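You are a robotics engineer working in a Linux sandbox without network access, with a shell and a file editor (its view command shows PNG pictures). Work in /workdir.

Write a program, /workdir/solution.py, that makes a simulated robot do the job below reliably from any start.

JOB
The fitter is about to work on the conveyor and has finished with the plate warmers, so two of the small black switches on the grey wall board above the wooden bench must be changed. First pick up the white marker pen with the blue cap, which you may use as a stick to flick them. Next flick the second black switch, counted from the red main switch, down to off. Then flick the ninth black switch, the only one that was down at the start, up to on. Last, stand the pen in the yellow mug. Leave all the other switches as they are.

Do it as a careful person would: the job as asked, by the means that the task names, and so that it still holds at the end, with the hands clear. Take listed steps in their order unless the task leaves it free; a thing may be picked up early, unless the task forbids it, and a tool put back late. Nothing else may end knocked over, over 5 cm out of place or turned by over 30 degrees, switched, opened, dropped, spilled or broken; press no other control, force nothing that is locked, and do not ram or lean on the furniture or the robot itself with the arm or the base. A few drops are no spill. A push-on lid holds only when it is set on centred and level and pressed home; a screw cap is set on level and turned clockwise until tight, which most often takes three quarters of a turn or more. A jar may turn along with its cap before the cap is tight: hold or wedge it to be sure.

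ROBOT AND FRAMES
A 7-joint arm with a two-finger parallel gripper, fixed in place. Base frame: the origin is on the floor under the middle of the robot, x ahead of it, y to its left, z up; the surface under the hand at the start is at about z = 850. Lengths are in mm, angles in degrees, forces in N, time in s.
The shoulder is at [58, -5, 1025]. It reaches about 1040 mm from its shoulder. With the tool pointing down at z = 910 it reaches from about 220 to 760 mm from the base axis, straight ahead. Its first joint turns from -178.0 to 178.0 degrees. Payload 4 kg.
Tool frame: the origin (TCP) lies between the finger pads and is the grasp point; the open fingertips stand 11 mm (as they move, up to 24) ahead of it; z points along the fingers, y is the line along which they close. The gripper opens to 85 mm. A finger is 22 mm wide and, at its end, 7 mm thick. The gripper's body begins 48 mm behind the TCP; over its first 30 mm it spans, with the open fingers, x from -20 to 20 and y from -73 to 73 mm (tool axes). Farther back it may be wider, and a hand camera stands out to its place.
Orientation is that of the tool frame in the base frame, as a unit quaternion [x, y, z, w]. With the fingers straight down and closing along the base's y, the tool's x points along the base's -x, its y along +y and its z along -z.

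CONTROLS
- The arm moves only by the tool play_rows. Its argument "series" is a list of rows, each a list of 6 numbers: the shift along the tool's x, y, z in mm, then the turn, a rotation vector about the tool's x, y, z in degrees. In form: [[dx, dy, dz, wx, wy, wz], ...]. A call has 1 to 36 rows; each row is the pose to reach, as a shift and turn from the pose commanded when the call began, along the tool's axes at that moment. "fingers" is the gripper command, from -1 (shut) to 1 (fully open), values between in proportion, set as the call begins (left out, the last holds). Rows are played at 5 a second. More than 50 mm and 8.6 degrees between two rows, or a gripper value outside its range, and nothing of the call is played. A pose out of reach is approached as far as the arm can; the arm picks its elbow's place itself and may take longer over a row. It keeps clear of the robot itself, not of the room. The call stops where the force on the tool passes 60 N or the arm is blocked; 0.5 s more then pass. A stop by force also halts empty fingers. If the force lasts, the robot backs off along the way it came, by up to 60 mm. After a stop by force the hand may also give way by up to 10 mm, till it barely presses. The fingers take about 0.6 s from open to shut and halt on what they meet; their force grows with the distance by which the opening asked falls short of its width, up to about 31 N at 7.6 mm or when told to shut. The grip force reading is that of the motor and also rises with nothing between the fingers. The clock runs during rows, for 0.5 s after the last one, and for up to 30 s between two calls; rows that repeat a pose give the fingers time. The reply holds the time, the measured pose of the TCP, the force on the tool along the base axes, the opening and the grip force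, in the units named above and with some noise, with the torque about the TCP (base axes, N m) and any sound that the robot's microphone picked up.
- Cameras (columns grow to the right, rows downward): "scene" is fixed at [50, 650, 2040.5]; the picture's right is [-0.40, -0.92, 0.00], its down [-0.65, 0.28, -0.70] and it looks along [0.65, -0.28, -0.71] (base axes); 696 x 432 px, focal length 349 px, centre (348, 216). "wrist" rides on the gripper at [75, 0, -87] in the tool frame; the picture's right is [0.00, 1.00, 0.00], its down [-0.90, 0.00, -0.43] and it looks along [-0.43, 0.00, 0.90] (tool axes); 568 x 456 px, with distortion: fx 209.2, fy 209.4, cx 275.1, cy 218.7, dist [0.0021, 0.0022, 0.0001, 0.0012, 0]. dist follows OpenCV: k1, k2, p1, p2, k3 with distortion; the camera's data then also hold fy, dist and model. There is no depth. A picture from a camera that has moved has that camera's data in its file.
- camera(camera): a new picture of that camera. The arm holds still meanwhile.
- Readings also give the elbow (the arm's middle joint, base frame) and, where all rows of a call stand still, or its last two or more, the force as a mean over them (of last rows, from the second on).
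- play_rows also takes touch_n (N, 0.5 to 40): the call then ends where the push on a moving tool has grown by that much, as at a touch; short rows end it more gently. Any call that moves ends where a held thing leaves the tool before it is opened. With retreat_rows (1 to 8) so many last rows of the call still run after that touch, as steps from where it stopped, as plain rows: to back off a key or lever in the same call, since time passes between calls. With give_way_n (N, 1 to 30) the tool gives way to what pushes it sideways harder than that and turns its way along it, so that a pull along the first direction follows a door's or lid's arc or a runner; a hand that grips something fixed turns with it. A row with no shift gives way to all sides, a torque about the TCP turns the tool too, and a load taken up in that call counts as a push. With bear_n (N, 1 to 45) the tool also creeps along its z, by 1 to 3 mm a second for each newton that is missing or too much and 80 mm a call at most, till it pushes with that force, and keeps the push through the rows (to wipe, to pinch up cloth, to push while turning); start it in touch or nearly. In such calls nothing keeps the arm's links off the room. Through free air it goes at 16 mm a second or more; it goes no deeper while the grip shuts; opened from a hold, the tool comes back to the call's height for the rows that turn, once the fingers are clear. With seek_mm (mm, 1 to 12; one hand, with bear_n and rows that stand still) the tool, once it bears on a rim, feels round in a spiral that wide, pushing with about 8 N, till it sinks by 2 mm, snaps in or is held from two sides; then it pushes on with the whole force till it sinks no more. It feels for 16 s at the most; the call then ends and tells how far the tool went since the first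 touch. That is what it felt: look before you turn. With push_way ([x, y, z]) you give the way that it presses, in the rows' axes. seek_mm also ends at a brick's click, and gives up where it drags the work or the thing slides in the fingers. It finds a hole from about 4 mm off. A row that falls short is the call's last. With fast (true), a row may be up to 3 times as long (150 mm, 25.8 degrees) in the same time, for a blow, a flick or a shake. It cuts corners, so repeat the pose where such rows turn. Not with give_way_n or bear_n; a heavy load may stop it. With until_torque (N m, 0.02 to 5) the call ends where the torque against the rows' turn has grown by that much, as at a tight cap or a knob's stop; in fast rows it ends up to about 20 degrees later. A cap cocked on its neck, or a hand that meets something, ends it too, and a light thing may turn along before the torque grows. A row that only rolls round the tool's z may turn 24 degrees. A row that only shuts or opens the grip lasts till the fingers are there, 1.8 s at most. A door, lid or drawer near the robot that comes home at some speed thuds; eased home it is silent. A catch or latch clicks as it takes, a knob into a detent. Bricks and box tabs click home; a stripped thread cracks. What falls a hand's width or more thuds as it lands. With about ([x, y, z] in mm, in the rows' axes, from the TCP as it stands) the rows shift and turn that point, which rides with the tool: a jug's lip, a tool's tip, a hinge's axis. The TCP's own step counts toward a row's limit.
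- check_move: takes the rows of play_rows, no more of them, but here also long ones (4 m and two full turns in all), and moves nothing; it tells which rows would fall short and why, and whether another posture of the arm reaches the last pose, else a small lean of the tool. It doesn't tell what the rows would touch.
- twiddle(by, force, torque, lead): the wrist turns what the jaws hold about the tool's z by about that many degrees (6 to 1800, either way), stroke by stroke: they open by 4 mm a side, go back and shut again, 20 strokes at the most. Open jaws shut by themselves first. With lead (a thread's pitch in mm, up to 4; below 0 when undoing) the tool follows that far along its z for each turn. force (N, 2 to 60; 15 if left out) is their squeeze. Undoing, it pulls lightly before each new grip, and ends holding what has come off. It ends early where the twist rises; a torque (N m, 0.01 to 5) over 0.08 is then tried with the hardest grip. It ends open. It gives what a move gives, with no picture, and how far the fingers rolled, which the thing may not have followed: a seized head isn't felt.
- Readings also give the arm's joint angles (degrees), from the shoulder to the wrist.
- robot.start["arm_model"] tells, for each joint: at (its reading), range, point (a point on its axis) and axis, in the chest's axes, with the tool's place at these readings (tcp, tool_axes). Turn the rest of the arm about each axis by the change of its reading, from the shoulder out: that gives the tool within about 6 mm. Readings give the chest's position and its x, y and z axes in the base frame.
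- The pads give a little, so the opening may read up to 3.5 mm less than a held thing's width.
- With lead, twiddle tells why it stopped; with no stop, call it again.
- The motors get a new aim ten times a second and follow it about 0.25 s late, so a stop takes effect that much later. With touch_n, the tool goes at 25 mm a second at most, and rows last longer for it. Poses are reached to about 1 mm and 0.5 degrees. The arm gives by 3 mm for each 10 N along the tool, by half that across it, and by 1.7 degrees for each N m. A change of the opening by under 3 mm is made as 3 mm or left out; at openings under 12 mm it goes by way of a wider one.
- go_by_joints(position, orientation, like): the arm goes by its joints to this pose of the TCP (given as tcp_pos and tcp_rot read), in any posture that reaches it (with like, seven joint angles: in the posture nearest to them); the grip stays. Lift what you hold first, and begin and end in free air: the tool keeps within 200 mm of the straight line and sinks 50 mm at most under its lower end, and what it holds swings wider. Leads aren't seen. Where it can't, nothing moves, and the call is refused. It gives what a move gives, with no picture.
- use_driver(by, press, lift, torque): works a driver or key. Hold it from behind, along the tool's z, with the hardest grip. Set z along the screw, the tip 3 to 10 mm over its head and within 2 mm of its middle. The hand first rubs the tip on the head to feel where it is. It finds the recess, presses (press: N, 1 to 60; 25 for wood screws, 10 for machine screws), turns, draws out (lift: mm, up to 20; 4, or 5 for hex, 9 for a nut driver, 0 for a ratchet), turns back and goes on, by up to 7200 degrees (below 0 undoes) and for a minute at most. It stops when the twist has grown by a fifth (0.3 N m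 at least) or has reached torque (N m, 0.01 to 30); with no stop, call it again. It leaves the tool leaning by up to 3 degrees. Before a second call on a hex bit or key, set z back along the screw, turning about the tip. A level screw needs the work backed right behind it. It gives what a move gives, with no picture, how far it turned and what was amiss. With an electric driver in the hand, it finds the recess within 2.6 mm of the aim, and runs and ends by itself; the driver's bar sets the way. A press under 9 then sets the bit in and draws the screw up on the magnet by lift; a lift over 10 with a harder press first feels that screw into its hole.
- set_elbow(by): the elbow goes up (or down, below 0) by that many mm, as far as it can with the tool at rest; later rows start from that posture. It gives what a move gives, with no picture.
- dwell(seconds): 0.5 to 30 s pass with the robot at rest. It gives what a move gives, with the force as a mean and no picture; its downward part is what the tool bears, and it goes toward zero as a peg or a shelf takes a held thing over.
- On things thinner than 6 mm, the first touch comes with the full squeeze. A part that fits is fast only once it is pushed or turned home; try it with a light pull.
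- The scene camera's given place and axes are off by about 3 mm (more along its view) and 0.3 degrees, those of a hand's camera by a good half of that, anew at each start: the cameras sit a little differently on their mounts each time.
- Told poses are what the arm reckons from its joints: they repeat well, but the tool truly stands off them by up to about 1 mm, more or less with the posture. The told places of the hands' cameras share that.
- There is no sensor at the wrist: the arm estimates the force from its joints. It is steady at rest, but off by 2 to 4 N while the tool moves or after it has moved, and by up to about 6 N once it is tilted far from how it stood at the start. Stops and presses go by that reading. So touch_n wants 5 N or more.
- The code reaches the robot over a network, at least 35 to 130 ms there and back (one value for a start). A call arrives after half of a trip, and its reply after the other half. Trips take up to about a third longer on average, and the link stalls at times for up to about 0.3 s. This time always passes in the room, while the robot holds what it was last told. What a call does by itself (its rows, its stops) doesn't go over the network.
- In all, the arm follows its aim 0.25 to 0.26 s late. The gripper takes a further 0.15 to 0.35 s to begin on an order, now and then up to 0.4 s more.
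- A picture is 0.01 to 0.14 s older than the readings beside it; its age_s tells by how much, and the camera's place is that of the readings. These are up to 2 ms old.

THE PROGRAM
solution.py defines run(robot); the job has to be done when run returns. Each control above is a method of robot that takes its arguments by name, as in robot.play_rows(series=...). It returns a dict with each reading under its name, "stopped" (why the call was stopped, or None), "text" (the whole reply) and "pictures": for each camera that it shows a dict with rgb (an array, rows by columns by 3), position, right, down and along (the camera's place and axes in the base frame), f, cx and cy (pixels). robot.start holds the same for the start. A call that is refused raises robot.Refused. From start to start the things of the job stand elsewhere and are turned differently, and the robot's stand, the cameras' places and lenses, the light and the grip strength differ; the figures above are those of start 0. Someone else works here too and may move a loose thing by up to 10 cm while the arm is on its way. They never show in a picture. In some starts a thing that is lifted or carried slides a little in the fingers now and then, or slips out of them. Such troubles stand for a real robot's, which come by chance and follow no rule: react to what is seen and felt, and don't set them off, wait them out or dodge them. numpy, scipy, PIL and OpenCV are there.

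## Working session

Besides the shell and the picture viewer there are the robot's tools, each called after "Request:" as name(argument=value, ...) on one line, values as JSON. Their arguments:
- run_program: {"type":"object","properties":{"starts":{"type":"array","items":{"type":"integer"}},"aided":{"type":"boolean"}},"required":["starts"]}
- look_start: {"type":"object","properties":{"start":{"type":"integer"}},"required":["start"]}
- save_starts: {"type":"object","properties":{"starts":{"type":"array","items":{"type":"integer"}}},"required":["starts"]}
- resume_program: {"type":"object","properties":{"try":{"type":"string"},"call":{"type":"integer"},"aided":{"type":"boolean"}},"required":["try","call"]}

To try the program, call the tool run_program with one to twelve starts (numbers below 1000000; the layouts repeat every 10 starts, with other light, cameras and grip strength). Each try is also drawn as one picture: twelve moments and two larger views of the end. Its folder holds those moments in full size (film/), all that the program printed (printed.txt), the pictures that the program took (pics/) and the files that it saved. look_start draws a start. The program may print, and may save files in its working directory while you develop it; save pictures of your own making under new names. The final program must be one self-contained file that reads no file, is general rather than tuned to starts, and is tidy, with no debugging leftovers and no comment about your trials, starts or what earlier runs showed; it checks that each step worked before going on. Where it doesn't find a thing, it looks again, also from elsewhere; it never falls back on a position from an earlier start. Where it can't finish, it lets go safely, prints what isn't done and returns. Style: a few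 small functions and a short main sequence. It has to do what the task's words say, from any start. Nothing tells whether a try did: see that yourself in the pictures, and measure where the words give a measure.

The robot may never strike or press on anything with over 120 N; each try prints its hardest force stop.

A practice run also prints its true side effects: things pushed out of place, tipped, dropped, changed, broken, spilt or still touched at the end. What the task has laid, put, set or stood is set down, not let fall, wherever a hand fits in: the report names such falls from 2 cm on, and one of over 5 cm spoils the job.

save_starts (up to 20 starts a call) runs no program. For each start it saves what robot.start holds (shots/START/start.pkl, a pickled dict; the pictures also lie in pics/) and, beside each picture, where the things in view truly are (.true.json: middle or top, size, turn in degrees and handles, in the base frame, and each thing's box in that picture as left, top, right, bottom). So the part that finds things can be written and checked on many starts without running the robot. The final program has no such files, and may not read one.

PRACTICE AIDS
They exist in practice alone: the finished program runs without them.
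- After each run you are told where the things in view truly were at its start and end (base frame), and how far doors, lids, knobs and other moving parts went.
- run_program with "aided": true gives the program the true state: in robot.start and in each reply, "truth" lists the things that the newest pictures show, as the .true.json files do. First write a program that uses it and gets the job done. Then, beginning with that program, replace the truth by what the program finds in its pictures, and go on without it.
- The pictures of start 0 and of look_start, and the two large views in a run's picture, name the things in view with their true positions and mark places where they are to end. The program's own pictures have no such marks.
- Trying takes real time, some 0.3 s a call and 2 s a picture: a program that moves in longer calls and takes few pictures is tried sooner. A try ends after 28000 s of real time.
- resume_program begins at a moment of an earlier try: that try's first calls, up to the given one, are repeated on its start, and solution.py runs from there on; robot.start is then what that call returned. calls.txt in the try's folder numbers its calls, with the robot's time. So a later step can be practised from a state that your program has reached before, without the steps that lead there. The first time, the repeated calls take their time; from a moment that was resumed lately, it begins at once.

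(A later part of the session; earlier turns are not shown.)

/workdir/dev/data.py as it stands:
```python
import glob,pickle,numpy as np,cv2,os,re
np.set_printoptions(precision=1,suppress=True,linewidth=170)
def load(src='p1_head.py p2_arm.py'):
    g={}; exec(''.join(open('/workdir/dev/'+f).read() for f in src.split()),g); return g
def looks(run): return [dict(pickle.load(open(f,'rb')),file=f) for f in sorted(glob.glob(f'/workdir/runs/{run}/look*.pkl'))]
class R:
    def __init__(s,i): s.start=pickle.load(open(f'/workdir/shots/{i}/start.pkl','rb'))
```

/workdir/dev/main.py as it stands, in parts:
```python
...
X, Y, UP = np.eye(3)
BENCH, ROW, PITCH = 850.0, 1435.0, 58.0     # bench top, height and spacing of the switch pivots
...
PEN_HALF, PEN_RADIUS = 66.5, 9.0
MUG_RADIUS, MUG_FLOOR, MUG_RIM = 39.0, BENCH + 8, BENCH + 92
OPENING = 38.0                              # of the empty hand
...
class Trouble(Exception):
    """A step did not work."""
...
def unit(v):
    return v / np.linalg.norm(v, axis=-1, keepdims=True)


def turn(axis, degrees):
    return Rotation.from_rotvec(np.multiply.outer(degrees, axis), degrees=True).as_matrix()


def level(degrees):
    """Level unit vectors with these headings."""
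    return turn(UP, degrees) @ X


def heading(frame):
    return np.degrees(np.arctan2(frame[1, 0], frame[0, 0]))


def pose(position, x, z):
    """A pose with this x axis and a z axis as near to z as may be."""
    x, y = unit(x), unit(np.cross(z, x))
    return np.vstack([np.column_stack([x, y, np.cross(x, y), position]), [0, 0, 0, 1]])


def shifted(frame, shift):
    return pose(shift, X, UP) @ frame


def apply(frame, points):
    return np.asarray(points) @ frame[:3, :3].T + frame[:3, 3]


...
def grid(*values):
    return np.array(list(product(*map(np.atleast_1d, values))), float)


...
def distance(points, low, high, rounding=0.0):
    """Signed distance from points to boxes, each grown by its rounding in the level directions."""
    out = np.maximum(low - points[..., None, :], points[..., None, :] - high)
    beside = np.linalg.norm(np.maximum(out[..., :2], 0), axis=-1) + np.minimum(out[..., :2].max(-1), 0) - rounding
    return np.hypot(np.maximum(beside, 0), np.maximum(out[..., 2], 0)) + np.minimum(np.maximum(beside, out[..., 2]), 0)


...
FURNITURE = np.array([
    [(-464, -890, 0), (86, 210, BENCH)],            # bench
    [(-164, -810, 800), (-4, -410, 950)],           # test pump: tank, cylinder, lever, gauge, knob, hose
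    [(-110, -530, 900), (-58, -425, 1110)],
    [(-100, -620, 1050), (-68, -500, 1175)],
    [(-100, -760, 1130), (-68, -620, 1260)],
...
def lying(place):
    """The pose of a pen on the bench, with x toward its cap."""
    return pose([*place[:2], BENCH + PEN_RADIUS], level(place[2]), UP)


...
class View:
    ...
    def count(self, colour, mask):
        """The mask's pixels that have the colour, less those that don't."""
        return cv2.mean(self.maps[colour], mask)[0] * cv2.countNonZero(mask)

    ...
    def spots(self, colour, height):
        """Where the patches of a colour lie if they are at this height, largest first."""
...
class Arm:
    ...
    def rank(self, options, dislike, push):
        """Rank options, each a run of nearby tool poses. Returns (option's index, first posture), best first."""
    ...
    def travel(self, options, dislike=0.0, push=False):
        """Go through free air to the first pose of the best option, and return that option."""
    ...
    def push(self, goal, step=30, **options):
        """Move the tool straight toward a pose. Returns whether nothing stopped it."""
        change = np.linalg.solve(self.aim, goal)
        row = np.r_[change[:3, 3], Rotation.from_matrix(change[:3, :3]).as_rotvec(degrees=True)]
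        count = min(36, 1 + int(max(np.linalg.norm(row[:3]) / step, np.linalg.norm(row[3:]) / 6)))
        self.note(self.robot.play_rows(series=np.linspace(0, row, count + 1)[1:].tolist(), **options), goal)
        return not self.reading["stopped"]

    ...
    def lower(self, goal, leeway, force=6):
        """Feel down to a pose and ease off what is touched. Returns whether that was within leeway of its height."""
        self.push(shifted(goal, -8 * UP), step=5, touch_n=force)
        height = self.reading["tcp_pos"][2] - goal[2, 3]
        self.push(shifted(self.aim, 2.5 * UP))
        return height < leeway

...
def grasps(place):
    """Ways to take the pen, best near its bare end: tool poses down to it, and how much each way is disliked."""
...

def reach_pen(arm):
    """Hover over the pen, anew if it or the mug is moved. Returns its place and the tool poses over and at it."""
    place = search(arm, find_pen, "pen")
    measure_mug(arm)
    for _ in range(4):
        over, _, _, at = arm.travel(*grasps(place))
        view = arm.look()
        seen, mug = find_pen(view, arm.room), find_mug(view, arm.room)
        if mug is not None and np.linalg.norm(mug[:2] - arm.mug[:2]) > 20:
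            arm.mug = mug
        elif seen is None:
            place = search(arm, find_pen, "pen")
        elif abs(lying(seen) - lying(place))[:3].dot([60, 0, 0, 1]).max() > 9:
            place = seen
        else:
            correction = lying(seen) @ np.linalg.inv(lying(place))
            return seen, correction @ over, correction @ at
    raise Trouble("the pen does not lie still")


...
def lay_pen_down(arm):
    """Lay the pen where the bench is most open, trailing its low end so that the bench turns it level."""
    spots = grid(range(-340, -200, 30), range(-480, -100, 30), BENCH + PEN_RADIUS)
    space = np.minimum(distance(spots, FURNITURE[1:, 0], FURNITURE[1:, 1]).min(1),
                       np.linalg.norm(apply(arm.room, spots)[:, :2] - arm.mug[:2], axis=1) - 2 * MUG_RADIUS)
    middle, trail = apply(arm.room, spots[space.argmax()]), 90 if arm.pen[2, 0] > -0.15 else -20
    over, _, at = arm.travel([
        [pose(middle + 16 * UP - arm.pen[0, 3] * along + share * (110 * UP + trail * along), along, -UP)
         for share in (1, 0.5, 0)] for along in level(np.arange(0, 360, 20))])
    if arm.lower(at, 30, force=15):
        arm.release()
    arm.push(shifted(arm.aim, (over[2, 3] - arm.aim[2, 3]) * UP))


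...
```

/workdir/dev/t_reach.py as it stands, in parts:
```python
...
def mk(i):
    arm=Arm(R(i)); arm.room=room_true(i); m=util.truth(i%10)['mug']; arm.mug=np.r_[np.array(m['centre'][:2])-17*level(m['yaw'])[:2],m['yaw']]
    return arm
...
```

View /tmp/m.png

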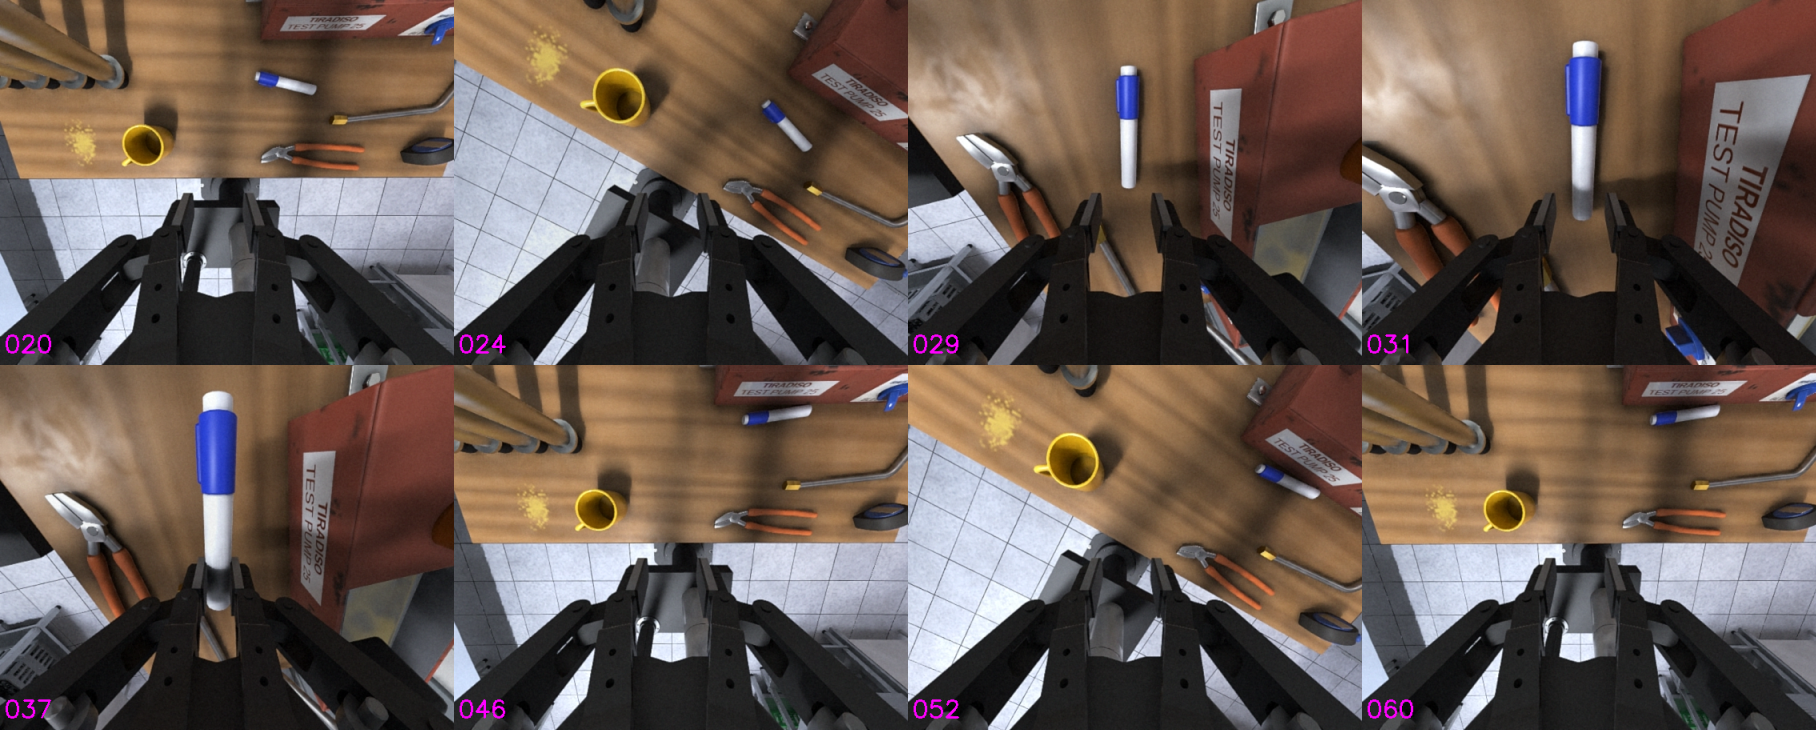

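```bash
cd /workdir/dev && cat t_reach.py | head -40; cat t_feas2.py; python - <<'EOF'
s = open('main.py').read()
def rep(a, b):
    global s
    assert s.count(a) == 1, a
    s = s.replace(a, b)
rep('''def reach_pen(arm):
''', '''def space(arm, points):
    """How far points at the height of a lying pen are from the things on the bench, and from its edge."""
    local = apply(np.linalg.inv(arm.room), points)
    return np.column_stack([distance(local, FURNITURE[1:, 0], FURNITURE[1:, 1]),
                            -distance(local - 300 * UP, *FURNITURE[0]) - 30,
                            np.linalg.norm(points[:, :2] - arm.mug[:2], axis=1) - MUG_RADIUS - 15]).min(1)


def nudges(arm, place):
    """Ways to push the pen by one end with the back of a finger: tool poses, and how much each way is disliked."""
    options, dislike = [], []
    for end, swerve, length, lean, side in product((1, -1), (0, -25, 25), (80, 160), (0, -15, 15, -35, 35), (1, -1)):
        along = end * level(place[2])
        rear, shift, down = lying(place)[:3, 3] - PEN_HALF * along, length * turn(UP, swerve) @ along, turn(along, lean) @ -UP
        start = pose(rear - 42 * along - 34 * down - 14 * UP, side * np.cross(along, down), down)
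        room = space(arm, np.linspace(rear + shift, rear + shift + 2 * PEN_HALF * along, 6))
        if room.min() > -5:
            options.append([shifted(start, step) for step in (-90 * down, 0 * UP, shift / 2, shift)])
            dislike.append(-8 * np.minimum(room, 90).mean())
    return options, dislike


def nudge_pen(arm, place):
    """Push the pen toward where the bench is more open."""
    over, start, _, end = arm.travel(*nudges(arm, place))
    if arm.lower(start, 3):
        arm.push(shifted(arm.aim, end[:3, 3] - start[:3, 3]), step=5, touch_n=10)
    arm.push(shifted(arm.aim, over[:3, 3] - start[:3, 3]))


def reach_pen(arm):
''')
rep('''        over, _, _, at = arm.travel(*grasps(place))
''', '''        try:
            over, _, _, at = arm.travel(*grasps(place))
        except Trouble:
            nudge_pen(arm, place)
            raise Trouble("the pen lay where it could not be gripped") from None
''')
rep('''    spots = grid(range(-340, -200, 30), range(-480, -100, 30), BENCH + PEN_RADIUS)
    space = np.minimum(distance(spots, FURNITURE[1:, 0], FURNITURE[1:, 1]).min(1),
                       np.linalg.norm(apply(arm.room, spots)[:, :2] - arm.mug[:2], axis=1) - 2 * MUG_RADIUS)
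    middle, trail = apply(arm.room, spots[space.argmax()]), 90 if arm.pen[2, 0] > -0.15 else -20
''', '''    spots = apply(arm.room, grid(range(-340, -200, 30), range(-480, -100, 30), BENCH + PEN_RADIUS))
    middle, trail = spots[space(arm, spots).argmax()], 90 if arm.pen[2, 0] > -0.15 else -20
''')
open('main.py', 'w').write(s)
EOF
```

```text
from data import *
import util,sys,time
g=load('main.py'); globals().update(g)
def room_true(i):
    Rr,t=util.room(i); return pose(Rr@[664,450,0]+t,Rr[:,0],UP)
def mk(i):
    arm=Arm(R(i)); arm.room=room_true(i); m=util.truth(i%10)['mug']; arm.mug=np.r_[np.array(m['centre'][:2])-17*level(m['yaw'])[:2],m['yaw']]
    return arm
if __name__=='__main__':
  for i in range(10):
    arm=mk(i); out=[]
    for x,y in (-270, -330), (-40, -350), (-300, -60), (-270, -580), (-100, -200), (-380, -330):
        target=apply(arm.room,[x,y,BENCH])
        r=arm.rank([[arm.viewing(target, 420, yaw, pitch)] for yaw in (0, -30, 30) for pitch in (-80, -65)],[0, 25, 10, 35, 10, 35],False)
        out.append((len(r),int(r[0][0]),int(arm.gaps(r[0][1][None]).min())) if r else None)
    o2=[]
    for x,y,h in (33,-407,103),(-60,-350,0),(-60,-350,90),(30,-350,45),(-190,-200,90),(-190,-500,90),(-290,0,90),(-400,100,0),(-260,-700,90),(-350,-520,90):
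        p=np.r_[apply(arm.room,[x,y,0])[:2],h+heading(arm.room)]
        o2.append(len(arm.rank(*grasps(p),False)))
    print(i,apply(np.linalg.inv(arm.room),[0,0,0])[:2],out,o2)
from t_reach import *
import sys
rg=np.random.default_rng(1)
def hold(arm,o,p,z=16):
    al=turn(Y,-p)@X; arm.pen=pose(o*al+z*UP,al,UP)
def free(arm,pts,m):
    q=apply(np.linalg.inv(arm.room),pts); d=distance(q,FURNITURE[:,0],FURNITURE[:,1])
    return (d[:,1:].min()>m) and (distance(q*[1,1,0]+840*UP,FURNITURE[:1,0],FURNITURE[:1,1])<-3).all()
bad=n=0
for i in range(10):
    arm=mk(i); m0=arm.mug.copy(); p=util.truth(i)['marker pen']; p0=np.r_[p['centre'][:2],p['yaw']]; out=[]
    for k in range(14):
        d=level(rg.uniform(0,360))*rg.uniform(50,100)+[0,0,rg.uniform(-20,20)]
        if sys.argv[1]=='mug':
            arm.mug=m0+d; hold(arm,38,3)
            if not free(arm,placed(arm.mug,np.vstack([MUG_BODY*[1,1,0]+940*UP,MUG_BODY*[1,1,0]+860*UP,*MUG_HANDLE])),2): continue
            r=arm.rank(*placings(arm),False); at=arm.mug
        else:
            at=p0+d; P=apply(lying(at),np.outer(np.linspace(-66,66,7),X))
            if not free(arm,P,12) or np.linalg.norm(P[:,:2]-m0[:2],axis=1).min()<55: continue
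            r=arm.rank(*grasps(at),False)
        n+=1
        if not r: bad+=1; out.append((*apply(np.linalg.inv(arm.room),at*[1,1,0])[:2].round().astype(int).tolist(),int(at[2]-heading(arm.room))))
    print(i,out)
print(bad,n)
```

```bash
cd /workdir/dev && python - <<'EOF'
s = open('main.py').read()
i, j = s.index('def nudges('), s.index('def nudge_pen(')
s = s[:i] + '''def nudges(arm, place):
    """Ways to push the pen by one end with the back of a finger: tool poses, and how much each way is disliked."""
    options, dislike = [], []
    for end, swerve, length, lean, side in product((1, -1), (0, -25, 25), (80, 160), (-35, -15, 15, 35), (1, -1)):
        along = end * level(place[2])
        down, shift = turn(along, lean) @ -UP, length * turn(UP, swerve) @ along
        rear, slant = lying(place)[:3, 3] - PEN_HALF * along, down * [1, 1, 0]
        tips = rear - 42 * along - 6 * unit(slant) + (11 * np.linalg.norm(slant) + 2 - PEN_RADIUS) * UP
        start = pose(tips - 23 * down, side * np.cross(along, down), down)
        options.append([shifted(start, step) for step in (-90 * down, 0 * UP, shift / 2, shift)])
        free = space(arm, np.linspace(rear, rear + 2 * PEN_HALF * along, 6) + shift)
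        dislike.append(-8 * np.minimum(free, 90).mean() if free.min() > -5 else np.inf)
    return options, dislike


''' + s[j:]
open('main.py', 'w').write(s)
EOF
cat > t_feas4.py <<'EOF'
from t_reach import *
import sys
from multiprocessing import Pool
def free(arm,pts,m):
    q=apply(np.linalg.inv(arm.room),pts); d=distance(q,FURNITURE[:,0],FURNITURE[:,1])
    return (d[:,1:].min()>m) and (distance(q*[1,1,0]+840*UP,FURNITURE[:1,0],FURNITURE[:1,1])<-3).all()
def job(a):
    i,(x,y,h)=a
    arm=mk(i); p=np.r_[apply(arm.room,[x,y,0])[:2],h+heading(arm.room)]; s=''
    for k in range(3):
        if arm.rank(*grasps(p),False): return s+'G'
        o,d=nudges(arm,p); r=arm.rank(o,d,False)
        if not r: return s+'x'
        sh=o[r[0][0]][-1][:3,3]-o[r[0][0]][1][:3,3]; p=p+sh*[1,1,0]; s+='n'
    return s
P=[(-185,-538,97),(-174,-540,90),(-174,-540,-90),(-174,-620,90),(-174,-470,90),(-80,-400,0),(-80,-400,180),(-20,-280,0),(76,-340,90),(40,-340,90),(-62,-200,90),(-274,-50,90),(-194,-50,90),(-235,-145,0),(-363,-550,90),(-285,-700,90),(-230,-700,90),(-120,-100,90),(-100,-250,20)]
if __name__=='__main__':
    L=[0,2,3,4,6,9]
    with Pool(os.cpu_count()) as pool: res=pool.map(job,[(i,p) for p in P for i in L])
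    for k,p in enumerate(P): print(p,res[k*len(L):(k+1)*len(L)])
EOF
nproc; time OMP_NUM_THREADS=1 OPENBLAS_NUM_THREADS=1 python t_feas4.py
```

```text
2
(-185, -538, 97) ['nG', 'nG', 'nG', 'nG', 'nG', 'nG']
(-174, -540, 90) ['nG', 'nG', 'nG', 'nG', 'nG', 'nG']
(-174, -540, -90) ['nG', 'nG', 'nG', 'nG', 'nG', 'nG']
(-174, -620, 90) ['nx', 'nx', 'nx', 'nx', 'nx', 'nx']
(-174, -470, 90) ['nG', 'nG', 'nG', 'nG', 'nG', 'nG']
(-80, -400, 0) ['nx', 'nx', 'nx', 'x', 'nx', 'nx']
(-80, -400, 180) ['nx', 'nx', 'nx', 'x', 'nx', 'nx']
(-20, -280, 0) ['G', 'G', 'G', 'G', 'G', 'G']
(76, -340, 90) ['x', 'x', 'x', 'x', 'x', 'x']
(40, -340, 90) ['x', 'x', 'x', 'x', 'x', 'x']
(-62, -200, 90) ['x', 'x', 'x', 'x', 'x', 'x']
(-274, -50, 90) ['nG', 'nx', 'x', 'nG', 'nnG', 'nG']
(-194, -50, 90) ['x', 'x', 'x', 'x', 'x', 'x']
(-235, -145, 0) ['x', 'nx', 'nx', 'x', 'x', 'x']
(-363, -550, 90) ['nG', 'nG', 'nG', 'nG', 'nG', 'nG']
(-285, -700, 90) ['x', 'x', 'x', 'x', 'x', 'x']
(-230, -700, 90) ['G', 'G', 'G', 'G', 'G', 'G']
(-120, -100, 90) ['x', 'x', 'x', 'x', 'x', 'x']
(-100, -250, 20) ['G', 'G', 'G', 'G', 'G', 'G']
real	1m0.632s
user	1m56.031s
sys	0m3.266s
```

```bash
cd /workdir/dev && cat > t_feas5.py <<'EOF'
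from t_reach import *
for i,(x,y,h) in [(0,(-174,-620,90)),(0,(-80,-400,0)),(3,(-80,-400,0)),(0,(-174,-540,90)),(2,(-274,-50,90))]:
    arm=mk(i); p=np.r_[apply(arm.room,[x,y,0])[:2],h+heading(arm.room)]
    for k in range(3):
        print(i,apply(np.linalg.inv(arm.room),p*[1,1,0])[:2], end=' ')
        if arm.rank(*grasps(p),False): print('G'); break
        o,d=nudges(arm,p); r=arm.rank(o,d,False)
        print('finite',np.isfinite(d).sum(),'best',round(min(d)),[(list(product((1, -1), (0, -25, 25), (80, 160), (-35, -15, 15, 35), (1, -1)))[j],round(d[j])) for j,_ in r[:8:3]])
        if not r: break
        sh=o[r[0][0]][-1][:3,3]-o[r[0][0]][1][:3,3]; p=p+sh*[1,1,0]
EOF
python t_feas5.py
```

```text
0 [-174. -620.] finite 48 best -605 [((-1, -25, 80, 35, 1), -222), ((-1, -25, 80, 15, -1), -222), ((-1, -25, 80, 15, -1), -222)]
0 [-207.8 -692.5] finite 40 best -429 []
0 [ -80. -400.] finite 40 best -437 [((1, 25, 80, -15, 1), -263), ((1, 25, 80, -15, 1), -263)]
0 [  -7.5 -366.2] finite 40 best -559 []
3 [ -80. -400.] finite 40 best -691 [((1, 25, 80, -15, 1), -263), ((1, 25, 80, -15, 1), -263)]
3 [  -7.5 -366.2] finite 40 best -618 []
0 [-174. -540.] finite 64 best -468 [((-1, -25, 160, 15, -1), -406), ((-1, -25, 160, 15, 1), -406), ((-1, -25, 160, 15, 1), -406)]
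0 [-241.6 -685. ] G
2 [-274.  -50.] finite 72 best -508 [((-1, 0, 80, 15, -1), -189), ((-1, 0, 80, 15, -1), -189)]
2 [-274. -130.] finite 88 best -719 []
```

```bash
cd /workdir/dev && python - <<'EOF'
s = open('main.py').read()
i, j = s.index('def nudges('), s.index('def nudge_pen(')
s = s[:i] + '''def nudges(arm, place):
    """Ways to push the pen by one end with the back of a finger: tool poses, and how much each way is disliked."""
    options, dislike = [], []
    for end, swerve, length, lean, rake, side in product((1, -1), (0, -25, 25), (80, 160), (-35, -15, 15, 35),
                                                         (0, 25), (1, -1)):
        along = end * level(place[2])
        across, rear = np.cross(UP, along), lying(place)[:3, 3] - PEN_HALF * along
        down, ahead = [-UP, along] @ (turn(along, lean) @ turn(across, rake)).T
        tip = rear - 18 * along - 6 * np.sign(lean) * across + (11 * abs(down @ across) + 3 - PEN_RADIUS) * UP
        start = pose(tip - 23 * down - (OPENING / 2 + 7) * ahead, side * np.cross(ahead, down), down)
        shift = length * turn(UP, swerve) @ along
        options.append([shifted(start, step) for step in (-90 * down, 0 * UP, shift / 2, shift)])
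        free = space(arm, np.linspace(rear, rear + 2 * PEN_HALF * along, 6) + shift)
        dislike.append(-8 * np.minimum(free, 90).mean() if free.min() > -5 else np.inf)
    return options, dislike


''' + s[j:]
open('main.py', 'w').write(s)
EOF
python - <<'EOF'
import main as m, numpy as np
a=m.X; print(m.turn(a,30)@-m.UP, np.cross(m.UP,a))
EOF
sed -i 's/(-35, -15, 15, 35), (1, -1)/(-35, -15, 15, 35), (0,25), (1, -1)/' t_feas5.py; python t_feas5.py; time OMP_NUM_THREADS=1 OPENBLAS_NUM_THREADS=1 python t_feas4.py
```

```text
[ 0.         0.5       -0.8660254] [0. 1. 0.]
0 [-174. -620.] finite 96 best -605 [((-1, -25, 80, 35, 25, 1), -222), ((-1, -25, 80, 35, 25, 1), -222), ((-1, -25, 80, 35, 25, 1), -222)]
0 [-207.8 -692.5] finite 80 best -429 []
0 [ -80. -400.] finite 80 best -437 [((-1, 0, 160, 15, 25, -1), -437), ((-1, 0, 160, 15, 25, -1), -437), ((-1, 0, 160, 15, 25, -1), -437)]
0 [-240. -400.] G
3 [ -80. -400.] finite 80 best -691 [((-1, 0, 160, 15, 25, -1), -488), ((-1, 0, 160, 15, 25, -1), -488), ((-1, -25, 80, 15, 25, -1), -397)]
3 [-240. -400.] G
0 [-174. -540.] finite 128 best -468 [((1, 25, 160, -15, 25, 1), -468), ((1, 25, 160, -15, 25, 1), -468), ((1, 25, 160, -15, 25, 1), -468)]
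0 [-241.6 -395. ] G
2 [-274.  -50.] finite 144 best -508 [((-1, 0, 80, 15, 0, -1), -189), ((-1, 0, 80, 15, 0, -1), -189)]
2 [-274. -130.] finite 176 best -719 [((1, 0, 80, -15, 0, 1), -80), ((1, 0, 80, -15, 0, 1), -80)]
2 [-274.  -50.] finite 144 best -508 [((-1, 0, 80, 15, 0, -1), -189)]
(-185, -538, 97) ['nG', 'nG', 'nG', 'nG', 'nG', 'nG']
(-174, -540, 90) ['nG', 'nG', 'nG', 'nG', 'nG', 'nG']
(-174, -540, -90) ['nG', 'nG', 'nG', 'nG', 'nG', 'nG']
(-174, -620, 90) ['nx', 'nx', 'nx', 'nx', 'nx', 'nx']
(-174, -470, 90) ['nG', 'nG', 'nG', 'nG', 'nG', 'nG']
(-80, -400, 0) ['nG', 'nG', 'nG', 'nG', 'nG', 'nG']
(-80, -400, 180) ['nG', 'nG', 'nG', 'nG', 'nG', 'nG']
(-20, -280, 0) ['G', 'G', 'G', 'G', 'G', 'G']
(76, -340, 90) ['x', 'x', 'x', 'x', 'x', 'x']
(40, -340, 90) ['x', 'x', 'x', 'x', 'x', 'x']
(-62, -200, 90) ['x', 'x', 'x', 'x', 'x', 'x']
(-274, -50, 90) ['nG', 'nnn', 'x', 'nG', 'nnG', 'nG']
(-194, -50, 90) ['x', 'x', 'x', 'x', 'x', 'x']
(-235, -145, 0) ['x', 'nx', 'nx', 'x', 'x', 'nx']
(-363, -550, 90) ['nG', 'nG', 'nG', 'nG', 'nG', 'nG']
(-285, -700, 90) ['x', 'x', 'x', 'x', 'x', 'x']
(-230, -700, 90) ['G', 'G', 'G', 'G', 'G', 'G']
(-120, -100, 90) ['x', 'x', 'x', 'x', 'x', 'x']
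(-100, -250, 20) ['G', 'G', 'G', 'G', 'G', 'G']
real	1m33.522s
user	2m53.225s
sys	0m4.835s
```

```bash
cd /workdir/dev && awk 'length>120' main.py; cat main.py wrap.py > ../solution.py
```

```text
(no output)
```

Request:
run_program(starts=[2016])

```text
start 2016: the program ran to its end; ended at 226 s after 123 calls; force stops 0; side effects: none; picture: runs/021_start2016/film.png
truly, at the start (base frame, mm): marker pen middle [515.0, -67.0, 859.0], turned 78.0 degrees; conveyor breaker middle [750.0, 284.0, 1443.0], turned to 60.0 degrees (shut 0.0, open 60.0); warmers breaker middle [750.0, -122.0, 1427.0], turned to -0.0 degrees (shut 0.0, open 60.0); mug middle [382.0, 234.0, 896.0], turned 127.0 degrees; standpipe middle [530.0, 295.0, 985.0], turned 0.0 degrees; cold tap middle [699.0, 185.0, 936.0], turned -90.0 degrees; test pump lever middle [680.0, -223.0, 1160.0], turned to -0.0 degrees (shut 0.0, open 30.0); standpipe middle [530.0, 370.0, 985.0], turned 0.0 degrees; water pump pliers middle [360.0, -149.0, 858.0], turned 85.0 degrees; hot tap middle [699.0, 295.0, 936.0], turned -90.0 degrees; cutlery breaker middle [750.0, 52.0, 1443.0], turned to 60.0 degrees (shut 0.0, open 60.0); glasswashers breaker middle [750.0, 110.0, 1443.0], turned to 60.0 degrees (shut 0.0, open 60.0); lift breaker middle [750.0, -6.0, 1443.0], turned to 60.0 degrees (shut 0.0, open 60.0); extractor breaker middle [750.0, 168.0, 1443.0], turned to 60.0 degrees (shut 0.0, open 60.0); potwash breaker middle [750.0, -64.0, 1443.0], turned to 60.0 degrees (shut 0.0, open 60.0); standpipe middle [530.0, 445.0, 985.0], turned 0.0 degrees
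truly, at the end (base frame, mm): marker pen middle [580.0, -269.0, 861.0], turned -90.0 degrees; conveyor breaker middle [750.0, 284.0, 1443.0], turned to 60.0 degrees (shut 0.0, open 60.0); warmers breaker middle [750.0, -122.0, 1427.0], turned to -0.0 degrees (shut 0.0, open 60.0); mug middle [382.0, 234.0, 896.0], turned 127.0 degrees; standpipe middle [530.0, 295.0, 985.0], turned 0.0 degrees; water pump pliers middle [360.0, -149.0, 858.0], turned 85.0 degrees; standpipe middle [530.0, 370.0, 985.0], turned 0.0 degrees; standpipe middle [530.0, 445.0, 985.0], turned 0.0 degrees; cold tap middle [699.0, 185.0, 936.0], turned -90.0 degrees
truly, parts that move: conveyor breaker turns from 0 (shut) to 60 (open) degrees: 60 at the start, 60 to 60 on the way, 60 at the end; warmers breaker turns from 0 (shut) to 60 (open) degrees: -0 at the start, -0 to -0 on the way, -0 at the end; test pump lever turns from 0 (shut) to 30 (open) degrees: -0 at the start, -0 to -0 on the way, -0 at the end; cutlery breaker turns from 0 (shut) to 60 (open) degrees: 60 at the start, 60 to 60 on the way, 60 at the end; glasswashers breaker turns from 0 (shut) to 60 (open) degrees: 60 at the start, 60 to 60 on the way, 60 at the end; lift breaker turns from 0 (shut) to 60 (open) degrees: 60 at the start, 60 to 60 on the way, 60 at the end; extractor breaker turns from 0 (shut) to 60 (open) degrees: 60 at the start, 60 to 60 on the way, 60 at the end; potwash breaker turns from 0 (shut) to 60 (open) degrees: 60 at the start, 60 to 60 on the way, 60 at the end
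 lower -2.9 True
 STOP 54.1 the held thing left the tool; the commanded pose is now the  [534.7, -164.8, 1090.1] [0.1, 0.1, 1.5]
Trouble: the pen slipped out of the fingers.
Trouble: the arm finds no clear way.
Trouble: the arm finds no clear way.
Trouble: the arm finds no clear way.
Trouble: the arm finds no clear way.
Trouble: the arm finds no clear way.
Trouble: the arm finds no clear way.
Trouble: the arm finds no clear way.
Trouble: the arm finds no clear way.
Trouble: the arm finds no clear way.
Trouble: the arm finds no clear way.
Trouble: the arm finds no clear way.
Not done: flick the second switch down; flick the ninth switch up; stand the pen in the mug
```

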